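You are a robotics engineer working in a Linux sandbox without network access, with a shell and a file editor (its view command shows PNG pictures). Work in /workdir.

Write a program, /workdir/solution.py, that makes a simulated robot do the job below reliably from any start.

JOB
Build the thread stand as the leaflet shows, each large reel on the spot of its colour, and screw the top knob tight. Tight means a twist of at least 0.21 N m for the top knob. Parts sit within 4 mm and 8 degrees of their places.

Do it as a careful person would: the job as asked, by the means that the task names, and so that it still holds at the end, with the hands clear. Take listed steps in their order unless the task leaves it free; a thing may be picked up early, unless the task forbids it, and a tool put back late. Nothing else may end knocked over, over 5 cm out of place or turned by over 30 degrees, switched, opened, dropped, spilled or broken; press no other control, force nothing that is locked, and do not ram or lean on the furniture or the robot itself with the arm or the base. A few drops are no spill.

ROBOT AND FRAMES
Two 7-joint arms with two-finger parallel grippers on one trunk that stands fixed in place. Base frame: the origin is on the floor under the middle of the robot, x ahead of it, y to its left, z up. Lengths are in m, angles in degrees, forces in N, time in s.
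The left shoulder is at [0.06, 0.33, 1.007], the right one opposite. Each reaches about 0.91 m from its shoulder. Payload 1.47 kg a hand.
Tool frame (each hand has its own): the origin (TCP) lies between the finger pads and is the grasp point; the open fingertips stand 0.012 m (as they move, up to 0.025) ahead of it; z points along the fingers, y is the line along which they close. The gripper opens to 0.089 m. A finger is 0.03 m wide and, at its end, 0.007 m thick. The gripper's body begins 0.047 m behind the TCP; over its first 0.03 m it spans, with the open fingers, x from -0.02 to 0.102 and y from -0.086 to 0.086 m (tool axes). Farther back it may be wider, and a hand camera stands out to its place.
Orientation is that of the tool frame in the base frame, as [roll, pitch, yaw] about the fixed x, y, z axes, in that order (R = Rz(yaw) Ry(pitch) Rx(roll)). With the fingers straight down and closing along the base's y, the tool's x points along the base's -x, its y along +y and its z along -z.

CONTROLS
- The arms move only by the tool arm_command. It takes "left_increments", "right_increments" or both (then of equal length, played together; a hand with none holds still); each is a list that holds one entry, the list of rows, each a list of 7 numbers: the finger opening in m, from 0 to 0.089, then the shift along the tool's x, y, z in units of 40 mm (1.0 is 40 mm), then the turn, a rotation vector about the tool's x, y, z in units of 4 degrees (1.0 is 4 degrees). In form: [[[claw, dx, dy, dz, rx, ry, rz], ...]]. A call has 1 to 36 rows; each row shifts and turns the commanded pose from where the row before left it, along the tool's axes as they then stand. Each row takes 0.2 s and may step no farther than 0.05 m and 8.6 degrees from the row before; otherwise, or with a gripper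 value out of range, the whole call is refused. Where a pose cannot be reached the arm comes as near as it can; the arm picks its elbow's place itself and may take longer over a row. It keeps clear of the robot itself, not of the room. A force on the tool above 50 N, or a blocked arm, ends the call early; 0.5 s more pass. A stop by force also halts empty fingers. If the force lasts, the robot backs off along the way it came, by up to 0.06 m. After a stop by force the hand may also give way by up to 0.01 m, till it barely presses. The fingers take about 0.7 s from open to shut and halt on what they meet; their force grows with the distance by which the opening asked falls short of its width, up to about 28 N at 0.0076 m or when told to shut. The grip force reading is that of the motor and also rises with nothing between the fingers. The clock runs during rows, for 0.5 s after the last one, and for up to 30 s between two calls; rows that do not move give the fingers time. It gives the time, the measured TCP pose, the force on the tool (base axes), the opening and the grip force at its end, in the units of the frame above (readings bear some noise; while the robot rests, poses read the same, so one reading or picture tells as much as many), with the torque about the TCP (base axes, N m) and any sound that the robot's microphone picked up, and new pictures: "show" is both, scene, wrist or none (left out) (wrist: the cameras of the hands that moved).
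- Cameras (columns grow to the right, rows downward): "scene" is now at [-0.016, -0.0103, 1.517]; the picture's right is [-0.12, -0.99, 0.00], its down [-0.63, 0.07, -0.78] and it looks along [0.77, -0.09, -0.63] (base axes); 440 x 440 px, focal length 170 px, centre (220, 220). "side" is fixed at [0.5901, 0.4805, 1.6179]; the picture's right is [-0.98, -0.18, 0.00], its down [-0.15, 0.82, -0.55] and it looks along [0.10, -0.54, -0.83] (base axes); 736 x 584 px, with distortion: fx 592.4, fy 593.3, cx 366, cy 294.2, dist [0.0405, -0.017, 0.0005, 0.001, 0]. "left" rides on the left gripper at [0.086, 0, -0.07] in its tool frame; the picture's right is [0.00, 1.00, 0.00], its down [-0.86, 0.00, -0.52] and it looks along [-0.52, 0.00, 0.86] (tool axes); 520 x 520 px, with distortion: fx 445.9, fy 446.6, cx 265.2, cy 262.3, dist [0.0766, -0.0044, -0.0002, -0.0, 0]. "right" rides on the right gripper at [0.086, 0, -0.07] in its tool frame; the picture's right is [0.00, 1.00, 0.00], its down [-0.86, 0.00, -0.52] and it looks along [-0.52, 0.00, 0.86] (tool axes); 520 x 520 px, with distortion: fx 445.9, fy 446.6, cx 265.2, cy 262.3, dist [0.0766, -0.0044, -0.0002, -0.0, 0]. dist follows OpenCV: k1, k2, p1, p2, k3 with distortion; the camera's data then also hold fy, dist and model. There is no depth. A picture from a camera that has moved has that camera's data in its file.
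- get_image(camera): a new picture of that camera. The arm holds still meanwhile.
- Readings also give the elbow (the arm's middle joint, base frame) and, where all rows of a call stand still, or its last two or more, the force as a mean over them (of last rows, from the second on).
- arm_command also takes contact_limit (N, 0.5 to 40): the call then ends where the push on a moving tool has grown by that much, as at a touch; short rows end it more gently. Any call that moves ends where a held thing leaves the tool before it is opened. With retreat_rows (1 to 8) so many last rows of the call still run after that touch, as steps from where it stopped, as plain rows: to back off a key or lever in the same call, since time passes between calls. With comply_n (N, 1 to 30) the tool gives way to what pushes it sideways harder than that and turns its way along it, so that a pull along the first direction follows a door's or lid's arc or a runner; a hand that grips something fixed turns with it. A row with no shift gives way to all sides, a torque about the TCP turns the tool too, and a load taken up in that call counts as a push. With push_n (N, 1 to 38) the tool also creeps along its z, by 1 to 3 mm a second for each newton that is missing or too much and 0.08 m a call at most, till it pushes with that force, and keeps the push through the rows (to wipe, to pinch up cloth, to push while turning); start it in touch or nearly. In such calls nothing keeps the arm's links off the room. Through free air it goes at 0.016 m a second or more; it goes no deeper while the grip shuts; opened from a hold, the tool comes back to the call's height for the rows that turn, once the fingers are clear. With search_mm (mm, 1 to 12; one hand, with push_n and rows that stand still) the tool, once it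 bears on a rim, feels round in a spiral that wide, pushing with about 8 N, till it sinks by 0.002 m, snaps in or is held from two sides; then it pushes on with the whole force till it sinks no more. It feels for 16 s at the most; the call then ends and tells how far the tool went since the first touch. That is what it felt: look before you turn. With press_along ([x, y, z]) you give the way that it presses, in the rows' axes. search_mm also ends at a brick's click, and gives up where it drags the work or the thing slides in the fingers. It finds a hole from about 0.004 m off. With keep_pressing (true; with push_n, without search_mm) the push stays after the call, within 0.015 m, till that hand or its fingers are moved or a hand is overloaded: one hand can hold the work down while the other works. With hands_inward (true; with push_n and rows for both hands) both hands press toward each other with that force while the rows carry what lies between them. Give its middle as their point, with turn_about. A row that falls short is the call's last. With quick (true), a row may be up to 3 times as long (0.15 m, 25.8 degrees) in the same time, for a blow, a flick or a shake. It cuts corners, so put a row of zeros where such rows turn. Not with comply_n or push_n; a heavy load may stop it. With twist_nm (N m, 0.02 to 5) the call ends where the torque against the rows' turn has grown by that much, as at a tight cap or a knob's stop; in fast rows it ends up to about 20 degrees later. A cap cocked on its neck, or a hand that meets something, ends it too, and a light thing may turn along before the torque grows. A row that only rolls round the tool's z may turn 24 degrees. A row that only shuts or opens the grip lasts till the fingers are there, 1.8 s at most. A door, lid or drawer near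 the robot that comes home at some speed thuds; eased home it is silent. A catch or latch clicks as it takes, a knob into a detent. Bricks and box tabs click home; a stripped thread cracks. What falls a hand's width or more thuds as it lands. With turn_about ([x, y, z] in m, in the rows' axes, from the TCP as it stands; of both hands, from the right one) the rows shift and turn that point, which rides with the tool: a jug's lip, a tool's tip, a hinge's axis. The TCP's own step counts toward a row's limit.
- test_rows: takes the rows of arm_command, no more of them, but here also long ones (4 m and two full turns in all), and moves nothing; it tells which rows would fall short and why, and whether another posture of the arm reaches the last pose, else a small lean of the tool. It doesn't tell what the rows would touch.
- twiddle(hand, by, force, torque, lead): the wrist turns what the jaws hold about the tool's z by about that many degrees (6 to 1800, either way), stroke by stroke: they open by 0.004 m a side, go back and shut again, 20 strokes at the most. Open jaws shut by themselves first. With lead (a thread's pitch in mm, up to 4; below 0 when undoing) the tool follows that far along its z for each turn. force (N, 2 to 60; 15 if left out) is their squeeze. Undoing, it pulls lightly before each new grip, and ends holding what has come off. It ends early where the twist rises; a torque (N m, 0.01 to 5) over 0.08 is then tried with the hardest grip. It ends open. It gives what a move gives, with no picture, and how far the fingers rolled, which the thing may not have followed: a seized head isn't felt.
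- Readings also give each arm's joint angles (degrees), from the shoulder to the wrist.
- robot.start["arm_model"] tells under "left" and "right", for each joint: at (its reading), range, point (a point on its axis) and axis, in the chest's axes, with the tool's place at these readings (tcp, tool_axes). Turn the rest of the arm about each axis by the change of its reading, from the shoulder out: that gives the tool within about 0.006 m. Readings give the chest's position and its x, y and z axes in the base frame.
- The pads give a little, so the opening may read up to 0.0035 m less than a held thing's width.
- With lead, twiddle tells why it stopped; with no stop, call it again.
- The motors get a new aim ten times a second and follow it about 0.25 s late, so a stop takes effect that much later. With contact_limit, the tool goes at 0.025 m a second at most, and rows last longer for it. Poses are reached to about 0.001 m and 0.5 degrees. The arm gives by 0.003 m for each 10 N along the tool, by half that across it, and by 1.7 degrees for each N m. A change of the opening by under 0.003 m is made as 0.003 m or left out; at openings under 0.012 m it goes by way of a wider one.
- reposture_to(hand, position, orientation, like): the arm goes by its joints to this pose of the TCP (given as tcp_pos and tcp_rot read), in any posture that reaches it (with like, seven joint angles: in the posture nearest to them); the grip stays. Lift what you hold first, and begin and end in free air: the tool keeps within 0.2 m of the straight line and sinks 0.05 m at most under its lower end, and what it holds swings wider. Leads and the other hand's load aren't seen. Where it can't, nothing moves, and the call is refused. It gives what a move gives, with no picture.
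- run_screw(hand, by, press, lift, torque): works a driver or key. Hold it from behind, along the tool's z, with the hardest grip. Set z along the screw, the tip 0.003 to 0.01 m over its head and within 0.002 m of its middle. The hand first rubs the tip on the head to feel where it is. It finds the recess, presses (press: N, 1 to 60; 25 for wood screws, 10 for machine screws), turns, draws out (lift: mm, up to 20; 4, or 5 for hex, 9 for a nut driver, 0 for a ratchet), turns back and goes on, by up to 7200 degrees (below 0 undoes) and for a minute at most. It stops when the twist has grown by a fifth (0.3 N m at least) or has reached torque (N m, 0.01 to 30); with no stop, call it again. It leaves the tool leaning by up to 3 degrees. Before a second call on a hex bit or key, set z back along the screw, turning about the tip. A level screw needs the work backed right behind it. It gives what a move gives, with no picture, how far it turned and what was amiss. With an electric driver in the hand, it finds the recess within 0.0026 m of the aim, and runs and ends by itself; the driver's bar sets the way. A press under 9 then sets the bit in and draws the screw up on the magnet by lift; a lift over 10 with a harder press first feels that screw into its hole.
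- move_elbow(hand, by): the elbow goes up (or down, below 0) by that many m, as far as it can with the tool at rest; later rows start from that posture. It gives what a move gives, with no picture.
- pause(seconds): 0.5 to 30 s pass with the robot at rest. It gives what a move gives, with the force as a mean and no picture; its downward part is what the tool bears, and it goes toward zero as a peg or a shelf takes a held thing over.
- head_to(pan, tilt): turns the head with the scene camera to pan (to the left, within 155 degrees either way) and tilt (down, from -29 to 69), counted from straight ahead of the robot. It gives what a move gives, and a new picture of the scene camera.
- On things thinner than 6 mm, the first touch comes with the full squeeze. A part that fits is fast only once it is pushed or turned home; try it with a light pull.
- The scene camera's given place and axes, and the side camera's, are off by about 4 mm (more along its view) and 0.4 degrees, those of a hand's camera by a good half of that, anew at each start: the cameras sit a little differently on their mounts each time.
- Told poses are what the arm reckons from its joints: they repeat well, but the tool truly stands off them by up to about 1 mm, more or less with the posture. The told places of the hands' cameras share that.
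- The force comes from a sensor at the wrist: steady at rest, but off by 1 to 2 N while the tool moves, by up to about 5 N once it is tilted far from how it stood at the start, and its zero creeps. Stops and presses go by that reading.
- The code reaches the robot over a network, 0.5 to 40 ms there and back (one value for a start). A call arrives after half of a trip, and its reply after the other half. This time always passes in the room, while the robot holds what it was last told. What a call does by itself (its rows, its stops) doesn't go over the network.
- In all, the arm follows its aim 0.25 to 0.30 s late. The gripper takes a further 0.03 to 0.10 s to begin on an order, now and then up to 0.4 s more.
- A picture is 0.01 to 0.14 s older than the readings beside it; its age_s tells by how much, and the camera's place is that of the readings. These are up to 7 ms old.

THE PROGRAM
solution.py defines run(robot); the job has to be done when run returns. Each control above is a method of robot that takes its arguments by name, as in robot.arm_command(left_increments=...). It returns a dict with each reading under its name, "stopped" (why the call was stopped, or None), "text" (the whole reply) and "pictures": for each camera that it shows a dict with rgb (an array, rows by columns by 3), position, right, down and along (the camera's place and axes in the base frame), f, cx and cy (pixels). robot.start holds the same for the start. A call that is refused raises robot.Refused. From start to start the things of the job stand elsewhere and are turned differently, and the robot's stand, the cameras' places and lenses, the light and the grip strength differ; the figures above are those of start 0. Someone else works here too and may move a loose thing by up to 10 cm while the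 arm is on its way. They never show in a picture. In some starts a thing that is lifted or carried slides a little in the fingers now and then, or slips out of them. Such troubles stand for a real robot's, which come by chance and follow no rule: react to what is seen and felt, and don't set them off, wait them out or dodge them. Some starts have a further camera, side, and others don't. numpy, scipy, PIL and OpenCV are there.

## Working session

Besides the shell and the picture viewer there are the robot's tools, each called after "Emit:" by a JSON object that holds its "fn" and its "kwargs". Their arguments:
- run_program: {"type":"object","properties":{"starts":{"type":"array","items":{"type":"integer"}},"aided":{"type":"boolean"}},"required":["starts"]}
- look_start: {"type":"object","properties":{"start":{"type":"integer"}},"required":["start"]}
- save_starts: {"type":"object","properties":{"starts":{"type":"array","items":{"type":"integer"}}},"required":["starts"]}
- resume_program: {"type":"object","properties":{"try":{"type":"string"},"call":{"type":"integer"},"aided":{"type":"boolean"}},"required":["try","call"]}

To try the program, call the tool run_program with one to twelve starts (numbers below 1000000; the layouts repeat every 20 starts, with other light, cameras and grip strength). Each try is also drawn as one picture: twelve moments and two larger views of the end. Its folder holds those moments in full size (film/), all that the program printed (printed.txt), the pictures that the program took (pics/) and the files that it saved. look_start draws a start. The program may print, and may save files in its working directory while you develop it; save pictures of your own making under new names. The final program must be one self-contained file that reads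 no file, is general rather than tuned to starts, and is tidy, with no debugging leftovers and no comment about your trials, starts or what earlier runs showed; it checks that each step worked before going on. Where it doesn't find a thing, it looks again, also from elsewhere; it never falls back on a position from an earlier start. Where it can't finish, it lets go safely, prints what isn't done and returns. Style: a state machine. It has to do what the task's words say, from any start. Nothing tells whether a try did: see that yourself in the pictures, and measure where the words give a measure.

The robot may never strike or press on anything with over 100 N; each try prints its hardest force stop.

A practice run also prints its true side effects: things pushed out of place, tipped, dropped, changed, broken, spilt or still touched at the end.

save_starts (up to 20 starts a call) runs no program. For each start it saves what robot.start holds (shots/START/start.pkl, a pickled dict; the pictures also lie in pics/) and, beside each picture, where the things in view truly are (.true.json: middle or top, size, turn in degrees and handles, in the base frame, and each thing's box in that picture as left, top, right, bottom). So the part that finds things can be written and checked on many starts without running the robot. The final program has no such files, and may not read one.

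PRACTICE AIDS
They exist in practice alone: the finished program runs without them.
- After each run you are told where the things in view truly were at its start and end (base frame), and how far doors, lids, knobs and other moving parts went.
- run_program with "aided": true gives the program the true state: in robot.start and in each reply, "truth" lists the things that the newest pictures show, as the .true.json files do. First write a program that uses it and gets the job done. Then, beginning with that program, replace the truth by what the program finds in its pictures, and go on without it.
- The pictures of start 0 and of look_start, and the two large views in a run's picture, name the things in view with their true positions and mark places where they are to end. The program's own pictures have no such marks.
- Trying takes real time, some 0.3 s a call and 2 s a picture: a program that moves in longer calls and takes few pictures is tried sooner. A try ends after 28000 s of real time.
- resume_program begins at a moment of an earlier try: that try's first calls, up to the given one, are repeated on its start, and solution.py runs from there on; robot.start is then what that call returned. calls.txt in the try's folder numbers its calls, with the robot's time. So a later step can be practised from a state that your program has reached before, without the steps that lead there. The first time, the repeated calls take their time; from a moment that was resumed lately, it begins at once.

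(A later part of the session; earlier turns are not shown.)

```bash
cd /workdir && cat src/f_job.py
```

```text
# ---------------------------------------------------------------- the job

LOOKOUTS = [(0.75, 0), (0.7, 0.25), (0.7, -0.25), (0.6, 0.13), (0.6, -0.13), (0.6, 0.4), (0.6, -0.4),
            (0.88, 0.17), (0.88, -0.17), (0.8, 0.45), (0.8, -0.45), (0.45, 0.25), (0.45, -0.25)]
SURVEY_HEIGHT, SURVEY_DISTANCE = 1.2, 0.45
THREAD_PITCH, THREAD_LENGTH = 1.0 * MM, 6.5 * MM
TIGHTENING_TWIST, TIGHT = 0.33, 0.25
MOST_SETBACKS, MOST_MOVES = 20, 50


class Job:
    """The state machine.  Each state is a method that does one step, checks it, and returns the next state."""

    def __init__(self, robot):
        self.robot, self.scene = robot, Scene()
        self.arms = [Arm(robot, 'left'), Arm(robot, 'right')]
        self.planner = Planner(self.scene, self.arms)
        self.move, self.moves, self.setbacks, self.surveys = None, 0, 0, 0
        self.stand_in_doubt, self.knob_twist = False, 0.0

    def run(self):
        state = self.prepare
        while state:
            try:
                state = state()
            except (Setback, self.robot.Refused) as trouble:
                print(f'Setback: {trouble}')
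                self.setbacks += 1
                if isinstance(trouble, OutOfReach) and self.move:
                    self.planner.barred.append((self.move.arm, self.move.stance))
                state = self.recover if self.setbacks < MOST_SETBACKS else self.finish

    # what several states need

    def park(self, arm):
        if not arm.resting:
            self.fly(arm, arm.rest)

    def fly(self, arm, stance):
        """Takes an empty hand up and over to a place high above this stance."""
        high = self.planner.aloft(arm, arm.stance)
        if high[2] > arm.stance[2] + 5 * MM:
            self.planner.go(arm, high)
        try:
            arm.reposture(self.planner.aloft(arm, stance))
        except self.robot.Refused:
            self.planner.go(arm, self.planner.aloft(arm, stance))

    def travel(self, arm, stance, opening):
        """Takes an empty hand to this stance, with the other out of its way."""
        for other in self.arms:
            if other is not arm:
                self.park(other)
        self.fly(arm, stance)
        if abs(opening - arm.opening) > MM:
            arm.set_fingers(opening)
        if length((stance - arm.stance)[:3]) > 3 * MM:
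            self.planner.go(arm, stance)

    def look_at(self, point, distance, **choice):
        arm, stance = self.planner.lookout(point, distance, **choice)
        if not arm:
            return None
        self.travel(arm, stance, WIDE_OPEN)
        return arm.look()

    def look_down(self, xy):
        return self.look_at(np.r_[xy, self.scene.level or SURVEY_HEIGHT - SURVEY_DISTANCE], SURVEY_DISTANCE)

    def keep_track(self, view, but=None):
        """Notes what a picture shows of the stand and the loose things; returns whether the stand shows."""
        shows = self.scene.track_stand(view)
        self.scene.track_loose(view, but)
        return shows

    def grasp_stance(self):
        move = self.move
        foot = anchor(move.thing.shape, move.pitch, move.thing.tilt > 20)
        heading = min(self.planner.headings(move.thing), key=lambda h: abs(wrap(h - move.heading)))
        move.stance = stances_at(move.thing, np.array([heading]), move.pitch, foot)[0]
        return move.stance

    def placing_stance(self):
        """The stance, near the present heading, in which the held part has its goal's pose."""
        arm, goal = self.move.arm, self.move.goal
        heading = arm.stance_of(arm.pose)[3]
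        if goal.seat and goal.shape.period:
            heading += wrap(goal.pose.yaw - arm.held.pose.yaw, goal.shape.period)
        return stances_at(goal, np.array([heading]), pitch_of(arm.grip), arm.grip.p)[0]

    def hover(self, stance):
        return raised(stance, self.planner.lift(self.move.goal) if self.move.goal.seat else OVER_BOARD)

    def measure_grip(self, view):
        """Measures how the part lies in the fingers, where it may have slid or swung."""
        arm, thing = self.move.arm, self.move.thing
        others, pad = self.scene.others(thing), arm.pose.carry(UP * 10 * MM)
        fit = view.fit(thing, others, 3 * MM, (3 * MM, 2, 4))
        if fit.score < 0.68:
            fits = []
            for pitch, sunk in itertools.product(range(-24, 25, 6), np.array([-3, 3, 9, 15]) * MM):
                swung = Pose(pad, Rotation.from_rotvec(pitch * arm.pose.R[:, 1], degrees=True).as_matrix())
                guess = Thing(thing.kind, (swung @ thing.pose.shifted(-pad)).shifted(-sunk * UP))
                fits.append(view.fit(guess, others, 8 * MM, (4 * MM, 4, 4), (9, 5)))
            fits = [view.fit(Thing(thing.kind, rough.pose), others, 0, (4 * MM, 4, 4))
                    for rough in sorted(fits, key=lambda rough: -rough.score)[:6]]
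            best = max(fits, key=lambda other: other.score)
            fit = best if best.score > fit.score + 0.1 else fit
        if fit.score > 0.45:
            thing.pose = fit.pose
            arm.hold(thing)

    # getting ready

    def prepare(self):
        """Turns both hands so that their cameras face the work."""
        for arm in self.arms * 2:
            if not arm.resting:
                try:
                    arm.reposture(arm.rest)
                except self.robot.Refused:
                    continue
        if not all(arm.resting for arm in self.arms):
            print('The arms cannot get ready.')
            return self.finish
        return self.find_base

    def find_base(self):
        """Finds the base, and by its size in the picture the height of the board."""
        scene = self.scene
        for xy in LOOKOUTS:
            view = self.look_down(xy)
            found = view and Finder(view).find(['base'], np.arange(0.6, 0.93, 0.008), Finder.UPRIGHT, [], (0.02, 0.2, 5))
            view = found and self.look_at(found[0].pose.p, 0.4)
            fit = view and view.fit(found[0], [], 8 * MM, (0.02, 0.1, 5))
            if fit and fit.score > 0.6:
                scene.level = fit.pose.p[2]
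                scene.add([Thing('base', Pose(fit.pose.p, turn('z', fit.pose.yaw)))])
                return self.survey
        print('The base is nowhere to be seen.')
        return self.finish

    def find_stand(self):
        """Finds the stand again after it was moved."""
        for offset in [(0, 0), *polar(0.08, np.arange(0, 360, 90))]:
            view = self.look_down(self.scene.base.pose.p[:2] + offset)
            if view and any(self.scene.track_stand(view, reach, yaw) for reach, yaw in ((0.01, 4), (0.13, 30))):
                self.keep_track(view)
                self.stand_in_doubt = False
                return self.choose
        print('The stand is nowhere to be seen.')
        return self.finish

    def survey(self):
        """Looks for the missing parts, first where they were last seen and then all over the board."""
        scene = self.scene
        near = [scene.last_seen[kind][:2] for kind in scene.missing if kind in scene.last_seen]
        places = sorted(LOOKOUTS, key=lambda xy: length(xy - near[0])) if near else LOOKOUTS
        for count, xy in enumerate(near + places):
            close = count < len(near) and self.look_at(np.r_[xy, scene.level], 0.33)
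            view = close or self.look_down(xy)
            if view:
                if self.keep_track(view) is False:
                    scene.track_stand(view, 0.13, 30)
                scene.discover(view, thorough=bool(near) or count > 3 or self.surveys > 0)
            if not scene.missing:
                self.surveys = 0
                return self.examine
        self.surveys += 1
        if self.surveys < 2:
            return self.survey
        print('Not found: ' + ', '.join(scene.missing))
        return self.finish

    def examine(self):
        """Looks closely at one end of each part that lies on its side, to tell its top from its bottom."""
        scene = self.scene
        for thing in scene.loose:
            if 20 < thing.tilt < 160:
                view = self.look_at(thing.middle, 0.2, headings=self.planner.headings(thing), tilts=(60, 0, 55, 10))
                fit = view and view.fit(thing, scene.others(thing), 10 * MM, (3 * MM, 8, 10))
                if fit and fit.score > 0.5:
                    thing.pose = fit.pose
                    if view.is_flipped(thing, scene.others(thing)):
                        thing.pose = thing.flipped().pose
        return self.choose

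    # choosing

    def choose(self):
        """Decides on the next move: to draw the stand into reach, or to fill a seat of the leaflet's next step."""
        scene, planner = self.scene, self.planner
        self.move = None
        if self.stand_in_doubt:
            return self.find_stand
        if scene.missing:
            return self.survey
        if not scene.open_seats():
            return self.inspect
        self.moves += 1
        if planner.screwing_stretch(scene.base.pose.p[None, :2])[0] > FULL_STRETCH - 5 * MM:
            self.move = planner.drawing_move()
        else:
            self.move = planner.seating_move(scene.open_seats()[0])
        if not self.move or self.moves > MOST_MOVES:
            print('No way to go on was found.')
            return self.finish
        return self.approach

    # one move

    def approach(self):
        """Stops just short of the part and makes sure that it is still there, and which way up."""
        scene, arm, thing = self.scene, self.move.arm, self.move.thing
        self.travel(arm, raised(self.grasp_stance(), standoff(thing)), thing.shape.grip + PLAY * (1 + (thing is scene.base)))
        view = arm.look()
        shows = self.keep_track(view, but=thing)
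        if thing in scene.stand:
            self.stand_in_doubt = not shows
            return self.grasp if shows else self.choose
        fit = view.fit(thing, scene.others(thing), 6 * MM, (3 * MM, 0.3 if thing.tilt < 3 else 4, 5))
        if fit.score < 0.5:
            scene.forget(thing)
            return self.choose
        thing.pose = fit.pose
        if thing.tilt < 20 and thing.shape.paint and view.is_flipped(thing, scene.others(thing)):
            thing.pose = thing.flipped().pose
            return self.choose
        return self.grasp

    def grasp(self):
        arm, thing = self.move.arm, self.move.thing
        stance = self.grasp_stance()
        arm.nudge(raised(stance, standoff(thing)), 1.2 * MM)
        if arm.descend(standoff(thing)) and arm.pose.p[2] > stance[2] + 3 * MM:
            raise Setback(f'the fingers met something above the {thing.kind}')
        arm.set_fingers(0)
        if not -6 * MM < arm.gap - thing.shape.grip < 4 * MM:
            raise Setback(f'the fingers did not get the {thing.kind}')
        if thing in self.scene.stand:
            return self.draw
        aside = arm.pose.R[:, 1]
        thing.pose = thing.pose.shifted(aside * (aside @ (arm.pose.p - thing.middle)))
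        arm.hold(thing)
        return self.carry

    def draw(self):
        """Slides the stand over the board."""
        arm, base, goal = self.move.arm, self.scene.base, self.move.goal
        start = arm.pose.p
        self.stand_in_doubt = True
        arm.follow([arm.stance + np.r_[(goal.pose.p - self.move.thing.pose.p)[:2], 0, 0, 0]], 10 * MM)
        self.scene.move_stand(base.pose, base.pose.shifted(arm.pose.p - start))
        arm.let_go(2 * PLAY)
        arm.move([raised(arm.stance, standoff(self.move.thing))])
        return self.choose

    def carry(self):
        move, planner = self.move, self.planner
        stance = planner.placing_stance(move.arm, move.goal)
        if stance is None:
            raise Setback(f'there is no room to put down the {move.thing.kind}')
        move.stance = stance
        planner.go(move.arm, self.hover(stance), to_stand=bool(move.goal.seat))
        return self.align

    def align(self):
        """Measures the held part and its seat in one picture and brings the one over the other."""
        scene, arm, goal = self.scene, self.move.arm, self.move.goal
        for _ in range(4):
            view = arm.look()
            self.measure_grip(view)
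            if goal.seat:
                shows = scene.track_stand(view)
                if goal.seat.on_post and goal.kind != 'knob':
                    shows = scene.track_stud(view) or shows
                if not shows:
                    self.stand_in_doubt = True
                    raise Setback('the stand is not where it was')
                goal.pose = scene.seat_pose(goal.seat)
            hover = self.hover(self.placing_stance())
            off = hover - arm.stance_of(arm.pose)
            arm.nudge(hover, 0.5 * MM if goal.seat else 2 * MM)
            if length(off[:2]) < 3 * MM and length(off[3:]) < 2:
                return self.lower
        raise Setback(f'the {goal.kind} cannot be brought over its place')

    def lower(self):
        """Lowers the part by touch until it bears on its seat, feeling for the hole if it stops short."""
        arm, goal = self.move.arm, self.move.goal
        threaded = goal.seat and goal.kind == 'knob'
        seated = self.placing_stance()[2] + (THREAD_LENGTH if threaded else 0)
        for _ in range(4):
            arm.descend(arm.stance[2] - seated + 4 * MM)
            short = arm.pose.p[2] - seated
            if short < 2.5 * MM or (not goal.seat and short < 6 * MM):
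                return self.screw if threaded else self.release
            if goal.seat:
                arm.feel_in(2 * MM if goal.seat.on_post else 4 * MM, 6)
        raise Setback(f'the {goal.kind} does not go down to its place')

    def screw(self):
        """Starts the knob on its thread under a light push, and turns it down until the twist rises."""
        arm = self.move.arm
        arm.roll(64, 8, push_n=4)
        arm.held = None
        for turns in (4, 3, 2):
            if arm.twiddle(360 * turns, THREAD_PITCH, TIGHTENING_TWIST):
                break
        return self.test_knob

    def test_knob(self):
        """Measures the twist that the knob takes to turn on."""
        arm = self.move.arm
        for _ in range(3):
            slack = arm.twist
            arm.set_fingers(0)
            arm.roll(3, 0.5)
            self.knob_twist = abs(arm.twist - slack)
            if self.knob_twist > TIGHT:
                break
            arm.twiddle(360, THREAD_PITCH, TIGHTENING_TWIST)
        return self.release

    def release(self):
        """Lets go, draws back, and checks that the part sits where it should."""
        scene, arm, thing, goal = self.scene, self.move.arm, self.move.thing, self.move.goal
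        arm.let_go()
        thing.pose = goal.pose
        arm.move([raised(arm.stance, standoff(goal))])
        view = arm.look()
        thing.seat = goal.seat
        self.keep_track(view, but=thing)
        fit = view.fit(thing, scene.others(thing), 5 * MM, (10 * MM, 1, 4))
        if fit.score < 0.45:
            scene.forget(thing)
        elif goal.seat and length(fit.pose.p - thing.pose.p) < 4 * MM and angle_between(fit.pose.axis, UP) < 5:
            thing.pose = Pose(np.r_[fit.pose.p[:2], thing.pose.p[2]], turn('z', fit.pose.yaw))
            print(f'The {goal.seat.name} is in place.')
        else:
            thing.pose, thing.seat = fit.pose, None
        return self.choose

    # troubles and the end

    def recover(self):
        """After a setback: puts back what is still held, frees the hand, and forgets what is no longer sure."""
        scene, move = self.scene, self.move
        self.move = None
        for arm in self.arms:
            if arm.held and not arm.has_slipped:
                self.move = self.planner.putting_back(arm)
                if self.move:
                    return self.carry
                self.put_down(arm)
            elif arm.held or arm.opening == 0:
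                arm.let_go()
            if move and move.arm is arm:
                if move.thing in scene.loose:
                    scene.forget(move.thing)
                arm.move([raised(arm.stance, 20 * MM)])
        return self.choose if scene.base else self.find_base

    def put_down(self, arm):
        arm.descend(arm.stance[2] - self.scene.level)
        arm.let_go()

    def inspect(self):
        """Looks the finished stand over."""
        scene = self.scene
        view = self.look_at(scene.base.pose.carry(UP * COLUMN_TOP), 0.3)
        if view:
            scene.track_stand(view)
            for thing in scene.others(scene.base):
                fit = view.fit(thing, scene.others(thing), 3 * MM, (2 * MM, 0.5, 4))
                if fit.in_view > 0.6 and fit.score < 0.3:
                    print(f'The {thing.seat.name} no longer shows in its place.')
        return self.finish

    def finish(self):
        """Lets go of everything, takes the hands clear and tells what is not done."""
        for arm in self.arms:
            try:
                if arm.held and not arm.has_slipped:
                    self.put_down(arm)
                elif arm.held or arm.opening == 0:
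                    arm.let_go()
                self.park(arm)
            except (Setback, self.robot.Refused) as trouble:
                print(f'The {arm.side} arm stays where it is: {trouble}')
        undone = [seat.name for step in self.scene.open_seats() for seat in step]
        undone += ['tightening the knob'] * (self.knob_twist < TIGHT)
        print('Not done: ' + ', '.join(undone) if undone else f'The stand is built; its knob takes {self.knob_twist:.2f} N m.')


def run(robot):
    Job(robot).run()
```

```bash
cd /workdir && cat src/c_arms.py src/d_scene.py
```

```text
# ---------------------------------------------------------------- the arms
# A stance of a hand is (x, y, z, heading, tilt): the fingers close level and point tilt degrees out from
# straight down toward the heading, with the camera on that side.

WIDE_OPEN = 89 * MM
CAMERA_PLACE, CAMERA_TILT = np.array([86, 0, -70]) * MM, 31
FULL_STRETCH = 0.640


class Setback(Exception):
    """A step that did not work and can be tried again."""


class OutOfReach(Setback):
    """A stance that the arm cannot take after all."""


def tool_axes(stances):
    heading, tilt = np.radians(stances[..., 3]), np.radians(stances[..., 4:])
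    ahead = np.stack([np.cos(heading), np.sin(heading), 0 * heading], -1)
    return np.stack([ahead * np.cos(tilt) + UP * np.sin(tilt), np.cross(ahead, UP),
                     ahead * np.sin(tilt) - UP * np.cos(tilt)], -1)


def tool_pose(stance):
    return Pose(stance[:3], tool_axes(stance))


def raised(stance, by):
    return stance + np.multiply.outer(by, (0, 0, 1, 0, 0))


def hand_balls(gap):
    """Balls (x, y, z, radius) in the tool's frame that together hold the hand, its camera and the wrist."""
    tip, half = fingertip(gap) / MM, gap / 2 / MM
    side = [(x, half + 3.5, tip - 3.5, 4) for x in (-11.5, 0, 11.5)]
    side += [(x, half + 7, tip - back, 7.5) for x in (-8, 8) for back in (17, 28, 38)]
    side += [(0, half + 20, tip - 50, 12), (0, half + 32, tip - 62, 12), (0, min(half + 40, 76), tip - 76, 12)]
    side += [(x, y, -60, 14) for x in (-8, 8) for y in (10, 30)]
    side += [(0, 50, -85, 15), (0, 25, -78, 29), (0, 15, -105, 37), (0, 15, -135, 37), (-51, 8, -92, 12), (-51, 8, -113, 12)]
    middle = [(91, 0, -83, 21), (70, 0, -102, 16), (50, 0, -114, 16)] + [(0, 0, z, 42) for z in range(-170, -290, -35)]
    return np.r_[side, np.array(side) * (1, -1, 1, 1), middle] * MM


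class Arm:
    """One arm: it keeps track of the commanded pose and of what the fingers hold."""

    def __init__(self, robot, side):
        self.robot, self.side, self.reading = robot, side, robot.start
        self.outward = 1 if side == 'left' else -1
        self.shoulder = np.add(self.reading['chest position'], (0.06, 0.33 * self.outward, 0))
        self.rest = np.array([0.45, 0.45 * self.outward, 1.1, 0, CAMERA_TILT])
        self.opening, self.mount_errors = WIDE_OPEN, []
        self.held = self.grip = None
        self.aim, self.stance = self.pose, np.zeros(5)

    @property
    def pose(self):
        turned_by = Rotation.from_euler('xyz', self.reading[f'{self.side}_tcp_rot'], degrees=True)
        return Pose(np.array(self.reading[f'{self.side}_tcp_pos']), turned_by.as_matrix())

    @property
    def gap(self):
        return self.reading[f'{self.side}_finger_gap']

    @property
    def twist(self):
        """The torque with which the hand turns clockwise, seen from above."""
        return self.reading[f'{self.side}_ft_torque'][2]

    @property
    def has_slipped(self):
        return self.gap < 0.6 * self.held.shape.grip

    @property
    def resting(self):
        return length(self.stance[:3] - self.rest[:3]) < 0.03

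    def stance_of(self, pose):
        heading = self.stance[3] + wrap(bearing(pose.R[:, 1]) + 90 - self.stance[3])
        return np.r_[pose.p, heading, bearing((-pose.R[2, 2], pose.R[2, 0]))]

    def wrist(self, stances):
        """The middle of the wrist, turned as near to the shoulder as it can be."""
        along = tool_axes(stances)[..., 2]
        behind = stances[..., :3] - 0.247 * along
        inward = self.shoulder - behind
        return behind + 0.076 * unit(inward - (inward * along).sum(-1, keepdims=True) * along)

    def stretch(self, stances):
        return np.linalg.norm(self.wrist(stances) - self.shoulder, axis=-1)

    def take_note(self, reply, aim=None):
        """Keeps a reply; without an aim, the commanded pose is the measured one."""
        self.reading = reply
        self.aim = aim or self.pose
        self.stance = self.stance_of(self.aim)
        if self.held:
            self.held.pose = self.pose @ self.grip
            if self.has_slipped:
                raise Setback(f'the {self.held.kind} slipped out of the {self.side} hand')

    def command(self, poses, **options):
        """Plays one row for each pose; returns why the call was stopped, if it was."""
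        steps = [a.inverse() @ b for a, b in zip([self.aim, *poses], poses)]
        rows = [[float(n) for n in (self.opening, *step.p / 0.04, *Rotation.from_matrix(step.R).as_rotvec(degrees=True) / 4)]
                for step in steps]
        increments = {f'{self.side}_increments': [rows]}
        if not options and length(poses[-1].p - self.aim.p) > 0.03:
            if 'fall short' in self.robot.test_rows(**increments)['text']:
                raise OutOfReach(f'the {self.side} arm cannot go that way')
        reply = self.robot.arm_command(**increments, **options)
        self.take_note(reply, None if reply['stopped'] or options.keys() - {'contact_limit'} else poses[-1])
        return reply['stopped']

    def follow(self, path, step=30 * MM, **options):
        """Goes through these stances, with a halt at each sharp corner; returns why it stopped early, if it did."""
        poses, course = [], None
        for a, b in zip([self.stance, *path], path):
            if length((b - a)[:3]) > 4 * MM:
                poses += [tool_pose(a)] * 2 * (course is not None and angle_between(course, (b - a)[:3]) > 50)
                course = (b - a)[:3]
            count = int(max(length((b - a)[:3]) / step, length((b - a)[3:]) / 7.5) + 0.999) or 1
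            poses += [tool_pose(stance) for stance in np.linspace(a, b, count + 1)[1:]]
        for first in range(0, len(poses), 36):
            stopped = self.command(poses[first:first + 36], **options)
            if stopped:
                return stopped
        return None

    def move(self, path, step=30 * MM):
        """Goes through these stances in free air, and makes sure that it has arrived."""
        for _ in range(2):
            if self.follow([*path, path[-1]], step):
                raise Setback(f'the {self.side} hand met something on its way')
            if length(self.pose.p - self.aim.p) < 2.5 * MM and angle_between(self.pose.axis, self.aim.axis) < 1.2:
                return
            self.take_note(self.reading)
            path = path[-1:]
        raise OutOfReach(f'the {self.side} hand did not arrive')

    def nudge(self, stance, within):
        """Makes the measured stance this one, nearby."""
        for _ in range(2):
            off = stance - self.stance_of(self.pose)
            if length(off[:2]) < within and abs(off[2]) < 1.5 * MM and length(off[3:]) < 0.4:
                return
            self.move([self.stance + off], 10 * MM)

    def descend(self, by, force=4):
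        """Goes straight down until it touches something."""
        return self.follow([raised(self.stance, -by)], 5 * MM, contact_limit=force)

    def feel_in(self, radius, force):
        """Presses down and feels round in a spiral until what it holds sinks."""
        down = [float(n) for n in -self.aim.R[2]]
        self.command([self.aim] * 2, push_n=force, search_mm=radius / MM, press_along=down)

    def roll(self, by, step, **options):
        """Turns clockwise about the line of the fingers; returns why it stopped early, if it did."""
        turns = np.arange(step, by + step / 2, step)
        return self.command([self.aim @ Pose(np.zeros(3), turn('z', angle)) for angle in turns], **options)

    def twiddle(self, by, lead, torque):
        """Screws down what lies between the fingers, stroke by stroke; returns why it stopped early, if it did."""
        reply = self.robot.twiddle(hand=self.side, by=by, lead=lead / MM, torque=torque)
        self.take_note(reply)
        self.opening = self.gap
        return reply['stopped']

    def set_fingers(self, opening):
        self.opening = min(opening, WIDE_OPEN)
        self.command([self.aim] * 2)

    def hold(self, thing):
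        self.held, self.grip = thing, self.pose.inverse() @ thing.pose

    def let_go(self, play=12 * MM):
        self.held = None
        self.set_fingers(self.gap + play)

    def reposture(self, stance):
        """Goes by the joints to this stance, with the arm in an upright plane; rows alone let the elbow wander."""
        angles = Rotation.from_matrix(tool_axes(stance)).as_euler('xyz', degrees=True)
        plane = bearing(self.wrist(stance) - self.shoulder)
        reply = self.robot.reposture_to(hand=self.side, position=stance[:3].tolist(), orientation=angles.tolist(),
                                        like=[-self.outward * plane, 15, 0, 100, 0, 40, 0])
        self.stance = stance
        self.take_note(reply)
        if reply['stopped']:
            raise Setback(f'the {self.side} hand met something on its way')

    def look(self):
        """A new view.  The first few with the fingers wide open also tell how the camera sits on its mount."""
        picture = self.robot.get_image(camera=self.side)['pictures'][self.side]
        if self.gap > WIDE_OPEN - 0.6 * MM and len(self.mount_errors) < 3:
            error = View(picture, self.pose, self.gap, np.zeros(3)).mount_error()
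            self.mount_errors += [] if error is None else [error]
        return View(picture, self.pose, self.gap, np.median(self.mount_errors or [np.zeros(3)], axis=0))


# ---------------------------------------------------------------- what is where

@dataclass(eq=False)
class Seat:
    """A place on the stand: the part that belongs there, the part that carries it, and where on that."""
    name: str
    kind: str
    carrier: str
    at: np.ndarray
    tip: float

    @property
    def on_post(self):
        return not self.at[:2].any()


COLUMN_TOP = BASE_TOP + SHAPES['column'].height
HUB_TOP = COLUMN_TOP + SHAPES['tier'].height
CUSHION_TOP = HUB_TOP + SHAPES['cushion'].height
LEAFLET = [
    [Seat(f'{colour} reel', colour, 'base', np.r_[at, BASE_TOP], BASE_PEG_TOP) for colour, at in SPOTS.items()],
    [Seat('column', 'column', 'base', UP * BASE_TOP, STUD_TOP)],
    [Seat('upper tier', 'tier', 'base', UP * COLUMN_TOP, STUD_TOP)],
    [Seat(f'small reel {i + 1}', 'small', 'tier', np.r_[at, TIER_TOP], TIER_PEG_TOP) for i, at in enumerate(TIER_PEGS)],
    [Seat('pincushion', 'cushion', 'base', UP * HUB_TOP, STUD_TOP)],
    [Seat('top knob', 'knob', 'base', UP * CUSHION_TOP, STUD_TOP)],
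]


class Scene:
    """The parts as they were last seen."""

    def __init__(self):
        self.things, self.level, self.outline = [], None, np.zeros((0, 2), np.float32)
        self.last_seen = {}

    def one(self, kind):
        return next((thing for thing in self.things if thing.kind == kind), None)

    def others(self, *things):
        return [other for other in self.things if other not in things]

    @property
    def base(self):
        return self.one('base')

    @property
    def stand(self):
        return [thing for thing in self.things if thing.seat or thing.kind == 'base']

    @property
    def loose(self):
        return self.others(*self.stand)

    @property
    def missing(self):
        kinds = list(KIT)
        for thing in self.others(self.base):
            kinds.remove(thing.kind)
        return kinds

    def open_seats(self):
        """The seats still to be filled, for each step of the leaflet that is not done."""
        taken = [thing.seat for thing in self.things]
        return [seats for seats in ([seat for seat in step if seat not in taken] for step in LEAFLET) if seats]

    def seat_pose(self, seat):
        return self.one(seat.carrier).pose @ Pose(seat.at)

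    def add(self, things):
        """Notes new things; those that stand on the board show how far it goes at least."""
        self.things += things
        for thing in things:
            if thing.tilt < 10 and abs(thing.pose.p[2] - self.level) < 4 * MM:
                foot = thing.pose.p[:2] + polar(thing.shape.radius, np.arange(0, 360, 30))
                self.outline = cv2.convexHull(np.r_[self.outline, foot].astype(np.float32))[:, 0]

    def forget(self, thing):
        self.things.remove(thing)
        self.last_seen[thing.kind] = thing.middle

    def inland(self, xy):
        """How far this place lies inside the part of the board that is known to be there."""
        return cv2.pointPolygonTest(self.outline, (float(xy[0]), float(xy[1])), True)

    def room(self, xy, things):
        """How far these places are from the nearest of these things."""
        pillars = np.concatenate([thing.pillars() for thing in things] + [[(9, 9, 0, 0)]])
        return (np.linalg.norm(xy[..., None, :] - pillars[:, :2], axis=-1) - pillars[:, 3]).min(-1)

    def move_stand(self, old, new):
        """Shifts and turns the whole stand on the board as one of its parts went from the old pose to the new."""
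        R = turn('z', new.yaw - old.yaw)
        change = Pose(np.r_[new.p[:2], old.p[2]] - R @ old.p, R)
        for thing in self.stand:
            thing.pose = change @ thing.pose

    def track_stand(self, view, reach=6 * MM, yaw=4):
        """Measures the stand anew; True if it shows, False if it should but doesn't, None if it is out of view."""
        mark = next((thing for thing in self.stand if thing.kind == 'tier'), self.base)
        old = mark.pose
        if len(view.edges(mark, self.others(mark), 4)[0].points) < 60:
            return None
        self.move_stand(old, view.slide(mark, self.others(mark), reach, yaw))
        fit = view.fit(mark, self.others(mark), 3 * MM, (1.5 * MM, 0.2, 3))
        shows = fit.score > 0.5 and fit.support > 35
        self.move_stand(mark.pose, fit.pose if shows else old)
        return shows

    def track_stud(self, view):
        """Measures the stand by the bright top of its stud; returns whether that shows."""
        base = self.base
        fit = view.fit(Thing('stud', base.pose), self.others(base), 5 * MM, (0.5 * MM, 0.05, 0.05))
        if fit.score > 0.8:
            self.move_stand(base.pose, fit.pose)
        return fit.score > 0.8

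    def track_loose(self, view, held=None):
        """Measures the loose things in view anew, and forgets those that are no longer where they were."""
        for thing in self.loose:
            if thing is held or not view.inside(view.project(thing.middle)):
                continue
            if angle_between(view.eye - thing.middle, UP) > 50:
                continue
            fit = view.fit(thing, self.others(thing), 6 * MM, (0.3 * MM, 0.2, 5))
            if fit.in_view > 0.5 and fit.score > 0.55:
                thing.pose = fit.pose
            elif fit.in_view > 0.7 and fit.score < 0.4:
                self.forget(thing)

    def discover(self, view, thorough):
        """Adds the missing parts that the view shows; if thorough, also those that have fallen."""
        finder, centre = Finder(view), self.base.pose.p[:2]
        self.add(finder.find(self.missing, [self.level], Finder.UPRIGHT, self.things, (MM, 0.3, 5)))
        if not thorough:
            return
        shelves = [(self.level, np.inf), (self.level - 10 * MM, np.inf), (self.level + BASE_TOP, BASE_RADIUS)]
        shelves += [(thing.pose.p[2] + TIER_TOP, thing.shape.radius) for thing in self.stand if thing.kind == 'tier']
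        for level, radius in shelves:
            for postures in (Finder.LYING, Finder.UPRIGHT + Finder.INVERTED):
                self.things += finder.find(self.missing, [level], postures, self.things, (3 * MM, 3, 10),
                                           lambda xy: length(xy - centre) < radius)
```

```bash
cd /workdir && cat src/e_plan.py
```

```text
# ---------------------------------------------------------------- planning
# A pitch is the angle between a held part's axis and the line of the fingers.  At SIGHT_PITCH the camera
# looks straight down the bore.

SIGHT_PITCH = 47
PITCHES = np.array([wrap(pitch + quarter) for quarter in (0, 90, 180, 270) for pitch in (0, 20, 35, SIGHT_PITCH, 57, 70)])
LEAST_TILT, MOST_TILT = -45, 60
HEADINGS = np.arange(-150.0, 151, 15)
PLAY = 12 * MM                          # how much wider than a part the fingers open
OVER_BOARD, OVER_PARTS = 12 * MM, 22 * MM   # how high a part is carried
CRUISE, ALOFT = 125 * MM, 280 * MM      # how high over the board an empty hand goes by rows, and by its joints
REGRASP_COST, COST_PER_METRE = 6, 10


def anchor(shape, pitch, shallow):
    """Where in the tool's frame the middle of a part's foot is to lie.  The fingers take the end that is nearer
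    to the hand; a shallow grip keeps them off the board beside a lying part."""
    sin, cos = np.sin(np.radians(pitch)), np.cos(np.radians(pitch))
    axis, across = np.array([sin, 0, -cos]), np.array([cos, 0, sin])
    corners = np.array([(x, 0, fingertip(shape.grip)) for x in (-15 * MM, 15 * MM)])
    if cos > -0.01:
        along = (corners @ axis).min() + shape.depth - shape.height
    else:
        along = (corners @ axis).max() - shape.depth
    aside = 10 * MM * abs(sin)
    if shallow:
        aside = max(aside, (corners @ across * np.sign(sin)).max() - shape.grip / 2 + 3 * MM)
    return along * axis + aside * np.sign(sin) * across


def stances_at(thing, headings, pitch, foot):
    """The stances with these headings in which thing has this pitch and its foot at this place in the hand."""
    axis = thing.pose.axis
    lean = np.degrees(np.arctan2(polar(1, headings) @ axis[:2], axis[2]))
    stances = np.c_[np.zeros((len(headings), 3)), headings, wrap(pitch - lean)]
    stances[:, :3] = thing.pose.p - tool_axes(stances) @ foot
    return stances


def standoff(thing):
    """How far above its grip the hand is clear of the part."""
    return 45 * MM if thing.tilt > 20 else thing.shape.depth + 20 * MM


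def pitch_of(grip):
    return bearing((-grip.axis[2], grip.axis[0]))


@dataclass
class Move:
    """One errand of one arm: the part, the pitch to take it at, and the pose or the seat that it is to have."""
    arm: Arm
    thing: Thing
    pitch: float
    goal: Thing
    heading: float = 0.0
    stance: np.ndarray = field(default_factory=lambda: np.zeros(5))


class Planner:
    """Chooses grasps and routes; it sees the things as upright pillars and the hand as balls."""

    def __init__(self, scene, arms):
        self.scene, self.arms, self.barred = scene, arms, []

    def floor(self, arm, stances, balls, things, margin, level=None):
        """For each stance, the least height of the TCP at which the balls and the forearm are clear."""
        wrist = arm.wrist(stances)[:, None]
        forearm = wrist + unit(arm.shoulder - wrist) * np.arange(0, 0.25, 0.06)[:, None]
        centres = np.concatenate([stances[:, None, :3] + balls[:, :3] @ tool_axes(stances).transpose(0, 2, 1), forearm], 1)
        radii = np.r_[balls[:, 3], np.full(forearm.shape[1], 48 * MM)]
        least = np.tile((level or self.scene.level) + radii, (len(stances), 1))
        for x, y, top, radius in (pillar for thing in things for pillar in thing):
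            apart = np.maximum(np.hypot(centres[..., 0] - x, centres[..., 1] - y) - radius - margin, 0)
            least = np.where(apart < radii, np.maximum(least, top + np.sqrt(np.abs(radii ** 2 - apart ** 2))), least)
        return stances[:, 2] + (least - centres[..., 2]).max(1)

    def rate(self, arm, site, stances, without, spare=0.0):
        """The cost of each stance for taking or leaving the part at site; infinite where it can't be had."""
        shape = site.shape
        lift = np.maximum(self.lift(site), self.scene.level + CRUISE - stances[:, 2])
        stretch = np.maximum(arm.stretch(stances), arm.stretch(raised(stances, lift))) + spare
        cost = (np.maximum(stretch - 0.59, 0) / 0.04) ** 2 + np.abs(stances[:, 3] - bearing(site.middle - arm.shoulder)) / 60
        cost[(stretch > FULL_STRETCH) | (stances[:, 4] < LEAST_TILT) | (stances[:, 4] > MOST_TILT)] = np.inf
        for other, stance in self.barred:
            cost[(other is arm) & (np.abs(stances - stance) < (0.02, 0.02, 0.06, 20, 8)).all(1)] = np.inf
        own = [pillar for pillar in site.pillars() if site.tilt < 10 and
               (length(pillar[:2] - site.pose.p[:2]) > 20 * MM or pillar[3] > shape.grip)]
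        pillars = [own] + [thing.pillars() for thing in self.scene.others(*without)
                           if length((thing.middle - site.middle)[:2]) < 0.4]
        balls = np.unique(np.r_[hand_balls(shape.grip), hand_balls(shape.grip + PLAY)], axis=0)
        level = min(self.scene.level, site.middle[2] - shape.radius * (site.tilt > 45) - shape.middle[2] * (site.tilt <= 45))
        clear = np.flatnonzero(np.isfinite(cost))
        for margin, penalty in ((1.5 * MM, np.inf), (5 * MM, 1.5), (10 * MM, 0.5)):
            free = self.floor(arm, stances[clear], balls, pillars, margin, level) < stances[clear, 2] - MM
            cost[clear[~free]] += penalty
            clear = clear[free]
        return cost

    @staticmethod
    def headings(site):
        if 45 < site.tilt < 135:
            return wrap(bearing(site.pose.axis) + np.array([0, 180.0]))
        if site.kind == 'base':
            return wrap(site.pose.yaw + np.arange(0, 360.0, 90))
        return HEADINGS

    def lift(self, site):
        """How far above site the hand has to get with the part."""
        if site.seat:
            return self.scene.one(site.seat.carrier).pose.p[2] + site.seat.tip + OVER_PARTS - site.pose.p[2]
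        return standoff(site)

    def holds(self, site, *without, spare=0.0):
        """The cost of the best stance at site, and its heading, for each arm and pitch."""
        headings = self.headings(site)
        stances = np.concatenate([stances_at(site, headings, pitch, anchor(site.shape, pitch, site.tilt > 20))
                                  for pitch in PITCHES])
        cost = np.array([self.rate(arm, site, stances, without, spare) for arm in self.arms])
        cost = cost.reshape(len(self.arms), len(PITCHES), len(headings))
        if site.seat:
            cost += np.abs(PITCHES - SIGHT_PITCH)[:, None] / (5 if site.seat.on_post else 25) * (site.kind != 'knob')
            cost[:, (PITCHES != 0) & (site.kind == 'knob')] = np.inf
        return cost.min(2), headings[cost.argmin(2)]

    def spots(self, thing):
        """Free places on the board for thing, the nearest first."""
        scene = self.scene
        low, high = scene.outline.min(0), scene.outline.max(0)
        grid = np.stack(np.meshgrid(*(np.arange(a, b, 20 * MM) for a, b in zip(low, high))), -1).reshape(-1, 2)
        grid = grid[scene.room(grid, scene.others(thing)) > thing.shape.bound + 15 * MM]
        grid = [xy for xy in grid if scene.inland(xy) > 0.6 * thing.shape.radius]
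        return sorted(grid, key=lambda xy: length(xy - thing.middle[:2]))

    def next_move(self, thing, goal):
        """The first move that takes thing toward goal: straight there if one grip serves, else by way of the board."""
        start, heading = self.holds(thing, thing)
        end = self.holds(goal, thing)[0]
        sites, total = [goal], (start + end)[None]
        if thing.tilt > 20 or not np.isfinite(total).any():
            spots = self.spots(thing)
            sites = [Thing.resting(thing.kind, xy, self.scene.level, np.eye(3)) for xy in spots[:60] + spots[60::3]]
            sites += [Thing.resting(thing.kind, xy, self.scene.level, turn('z', yaw) @ turn('y', 90))
                      for xy in spots[:12:3] + spots[12::12] for yaw in range(0, 360, 30) if thing.tilt > 20]
            if not sites:
                return None
            costs = np.array([self.holds(site, thing, spare=8 * MM)[0] for site in sites])
            away = np.array([[length((site.middle - other.middle)[:2]) for other in (thing, goal)] for site in sites])
            to_go = (costs + end).min((1, 2)) + np.array([0 if site.tilt < 20 else np.inf for site in sites])
            to_go += COST_PER_METRE * away[:, 1] / 2
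            for _ in range(3):
                onward = (costs + to_go[:, None, None]).min(0)
                to_go = np.minimum(to_go, (costs + onward).min((1, 2)) + REGRASP_COST)
            total = start + costs + (to_go + COST_PER_METRE * away[:, 0])[:, None, None]
        if not np.isfinite(total).any():
            return None
        site, arm, pitch = np.unravel_index(total.argmin(), total.shape)
        return Move(self.arms[arm], thing, PITCHES[pitch], sites[site], heading[arm, pitch])

    def seating_move(self, seats):
        """The next move for these seats: the nearest part first, to the farthest seat that takes it."""
        scene = self.scene
        parts = sorted((thing for thing in scene.loose if thing.kind in [seat.kind for seat in seats]),
                       key=lambda thing: length((thing.middle - scene.base.pose.p)[:2]))
        for thing in parts:
            goals = [Thing(seat.kind, scene.seat_pose(seat), seat) for seat in seats if seat.kind == thing.kind]
            for goal in sorted(goals, key=lambda goal: -length(goal.pose.p[:2])):
                move = self.next_move(thing, goal)
                if move:
                    return move
        crowded = np.array([parts[0].middle[:2], scene.base.pose.p[:2]])
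        return self.clearing_move([thing for thing in scene.others(parts[0], *scene.stand)
                                   if scene.room(crowded[0], [thing]) < 0.08], crowded)

    def clearing_move(self, things, places):
        """A move that takes one of these things away from these places."""
        for thing in things:
            spots = [xy for xy in self.spots(thing)
                     if np.linalg.norm(places - xy, axis=1).min() > BASE_RADIUS + thing.shape.radius + 30 * MM]
            for xy in spots[:30:5]:
                move = self.next_move(thing, Thing.resting(thing.kind, xy, self.scene.level, np.eye(3)))
                if move:
                    return move
        return None

    def drawing_move(self):
        """The move that slides the stand to where its knob is in reach, or one that clears the way for that."""
        scene = self.scene
        place, in_the_way = self.stand_place()
        if place is None:
            return None
        if in_the_way:
            return self.clearing_move(in_the_way, np.linspace(scene.base.pose.p[:2], place, 5))
        handle = max((thing for thing in scene.stand if thing is scene.base or thing.seat.on_post),
                     key=lambda thing: thing.pose.p[2])
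        goal = Thing(handle.kind, handle.pose.shifted(np.r_[place - scene.base.pose.p[:2], 0]))
        cost, heading = self.holds(handle, handle)
        cost = cost + self.holds(goal, *scene.stand)[0] + np.abs(PITCHES - SIGHT_PITCH) / 25
        arm, pitch = np.unravel_index(cost.argmin(), cost.shape)
        return Move(self.arms[arm], handle, PITCHES[pitch], goal, heading[arm, pitch]) if np.isfinite(cost).any() else None

    def putting_back(self, arm):
        """A move that stands what the arm holds on a free spot nearby."""
        for xy in self.spots(arm.held)[:40]:
            goal = Thing.resting(arm.held.kind, xy, self.scene.level, np.eye(3))
            if self.placing_stance(arm, goal) is not None:
                return Move(arm, arm.held, pitch_of(arm.grip), goal)
        return None

    def placing_stance(self, arm, goal):
        """The best stance for leaving at goal what the arm holds, as it lies in the fingers now."""
        held, headings = arm.held, self.headings(goal)
        if goal.seat and held.shape.period:
            headings = wrap(arm.stance_of(arm.pose)[3] + goal.pose.yaw - held.pose.yaw + np.arange(0, 360, 90))
        stances = stances_at(goal, headings, pitch_of(arm.grip), arm.grip.p)
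        cost = self.rate(arm, goal, stances, [held]) + np.abs(headings - arm.stance[3]) / 400
        return stances[cost.argmin()] if np.isfinite(cost).any() else None

    def screwing_stretch(self, centres):
        """How far the nearer arm has to stretch to screw the knob onto a stand at each of these places."""
        height = self.scene.level + STUD_TOP + OVER_PARTS + anchor(SHAPES['knob'], 0, False)[2]
        stances = np.c_[centres, np.tile((height, 0, 0), (len(centres), 1))]
        return np.min([arm.stretch(stances) for arm in self.arms], axis=0)

    def stand_place(self):
        """Where to draw the stand so that the knob is in reach, and the loose things that are in the way there."""
        scene, here = self.scene, self.scene.base.pose.p[:2]
        steps = np.arange(-0.3, 0.3, 5 * MM)
        places = here + np.stack(np.meshgrid(steps, steps), -1).reshape(-1, 2)
        places = places[self.screwing_stretch(places) < FULL_STRETCH - 15 * MM]
        places = np.array([xy for xy in places if scene.inland(xy) > 0.55 * BASE_RADIUS]).reshape(-1, 2)
        if not len(places):
            return None, []
        way = np.linspace(here, places, 8)[1:]
        room = np.array([scene.room(way, [thing]).min(0) for thing in scene.loose] + [np.ones(len(places))]) - BASE_RADIUS
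        cost = (100 * (room < 8 * MM).sum(0) + np.maximum(0.04 - room.min(0), 0) / 0.02
                + self.screwing_stretch(places) / 0.03 + np.linalg.norm(places - here, axis=1) / 0.1)
        best = cost.argmin()
        return places[best], [thing for thing, gap in zip(scene.loose, room[:, best]) if gap < 8 * MM]

    def lookout(self, point, distance, headings=HEADINGS, tilts=(CAMERA_TILT, 40, 50, 60), arms=None):
        """An arm and a stance in which its camera looks at point from this far, if there is one."""
        stances = np.array([(0, 0, 0, heading, tilt) for heading in headings for tilt in tilts], float)
        axes = tool_axes(stances)
        sight = axes @ (turn('y', -CAMERA_TILT) @ UP)
        stances[:, :3] = point - distance * sight - axes @ CAMERA_PLACE
        options = []
        for arm in arms or self.arms:
            free = arm.stretch(stances) < FULL_STRETCH - 5 * MM
            if self.scene.level:
                pillars = [thing.pillars() for thing in self.scene.things]
                free &= self.floor(arm, stances, hand_balls(WIDE_OPEN), pillars, 20 * MM) < stances[:, 2] - 20 * MM
            cost = (np.abs(stances[:, 4] - tilts[0]) / 20 + np.abs(stances[:, 3] - bearing(point - arm.shoulder)) / 60
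                    + arm.stretch(stances) / 0.2 + 0.5 * arm.resting)
            options += [(c, arm, stance) for c, stance in zip(cost[free], stances[free])]
        return min(options, key=lambda option: option[0], default=(0, None, None))[1:]

    def part_floor(self, arm, stances, pillars):
        """For each stance, the least height of the TCP at which the held part is carried."""
        shape, axes = arm.held.shape, tool_axes(stances)
        ends = stances[:, None, :3] + arm.grip.carry([(0, 0, 0), shape.middle, UP * shape.top]) @ axes.transpose(0, 2, 1)
        bottom = ends[..., 2].min(1) - shape.radius * np.linalg.norm((axes @ arm.grip.axis)[:, :2], axis=1)
        apart = np.linalg.norm(ends[:, :, None, :2] - pillars[:, :2], axis=-1).min(1) - pillars[:, 3] - shape.radius
        under = np.where(apart < 12 * MM, pillars[:, 2] + OVER_PARTS, self.scene.level + OVER_BOARD)
        return stances[:, 2] - bottom + under.max(1)

    def aloft(self, arm, stance):
        """The nearest stance with the same turn of the hand that is high above all things and in reach."""
        if not self.scene.level:
            return stance
        inward = np.r_[unit((arm.shoulder - stance[:3])[:2]), 0, 0, 0]
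        stances = raised(stance, max(self.scene.level + ALOFT - stance[2], 0)) + np.outer(np.arange(0, 0.3, 0.01), inward)
        return stances[np.argmax(arm.stretch(stances) < FULL_STRETCH)]

    def route(self, arm, end, to_stand=False):
        """Stances that lead to above end.  An empty hand keeps high; a part is carried low, and over free board."""
        scene, start = self.scene, arm.stance
        pillars = [thing.pillars() for thing in scene.others(arm.held)]
        balls = hand_balls(arm.gap if arm.held else max(arm.gap, arm.opening))
        aside = np.r_[polar(1, bearing(end - start) + 90), 0, 0, 0]
        bends = itertools.product(((0.5, 0.5), (0.1, 0.1), (0.9, 0.9), (0.1, 0.9)), (-0.12, -0.08, -0.04, 0.04, 0.08, 0.12))
        options = []
        for shares, swerve in [((0.5, 0.5), 0), *bends]:
            knots = np.array([start, *(start + share * (end - start) + swerve * aside for share in shares), end])
            gone = np.r_[0, np.cumsum(np.linalg.norm(np.diff(knots[:, :2], axis=0), axis=1) + 1e-6)]
            count = int(max(gone[-1] / (18 * MM if arm.held else 29 * MM), length((end - start)[3:]) / 7.4)) + 2
            path = np.linspace(start, end, count)
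            path[:, :2] = np.transpose([np.interp(np.linspace(0, gone[-1], count), gone, k) for k in knots.T[:2]])
            if arm.held:
                least = np.maximum(self.floor(arm, path, balls, pillars, 8 * MM) + 5 * MM,
                                   self.part_floor(arm, path, np.concatenate(pillars)))
                near = np.linalg.norm(path[:, :2] - scene.base.pose.p[:2], axis=1) < BASE_RADIUS
                least = np.maximum(least, end[2] * (near & to_stand))
            elif scene.level:
                least = np.maximum(self.floor(arm, path, balls, pillars, 20 * MM) + 20 * MM, path[:, 2])
                least = np.maximum(least, (scene.level + CRUISE) * (gone[-1] > 0.05))
            else:
                least = path[:, 2].copy()
            least = np.maximum(least, np.maximum(np.r_[least[1:], end[2]], np.r_[start[2], least[:-1]]))
            path[:, 2] = np.minimum(np.maximum.accumulate(least), np.maximum.accumulate(least[::-1])[::-1])
            cost = 1000 * max(arm.stretch(path).max() - FULL_STRETCH - 3 * MM, 0)
            if arm.held:
                risk = np.mean([(z - scene.level) / 0.03 + 8 * (scene.inland((x, y)) < 0) for x, y, z in path[:, :3]])
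                cost += gone[-1] * (1 + risk)
            options.append((cost, list(path)))
            if not cost:
                break
        return min(options, key=lambda option: option[0])[1]

    def go(self, arm, end, to_stand=False):
        """Takes the hand to end; it comes to rest above end before it goes down."""
        path = self.route(arm, end, to_stand)
        arm.move(path)
        if path[-1][2] > end[2] + 0.5 * MM:
            arm.move([end])
```

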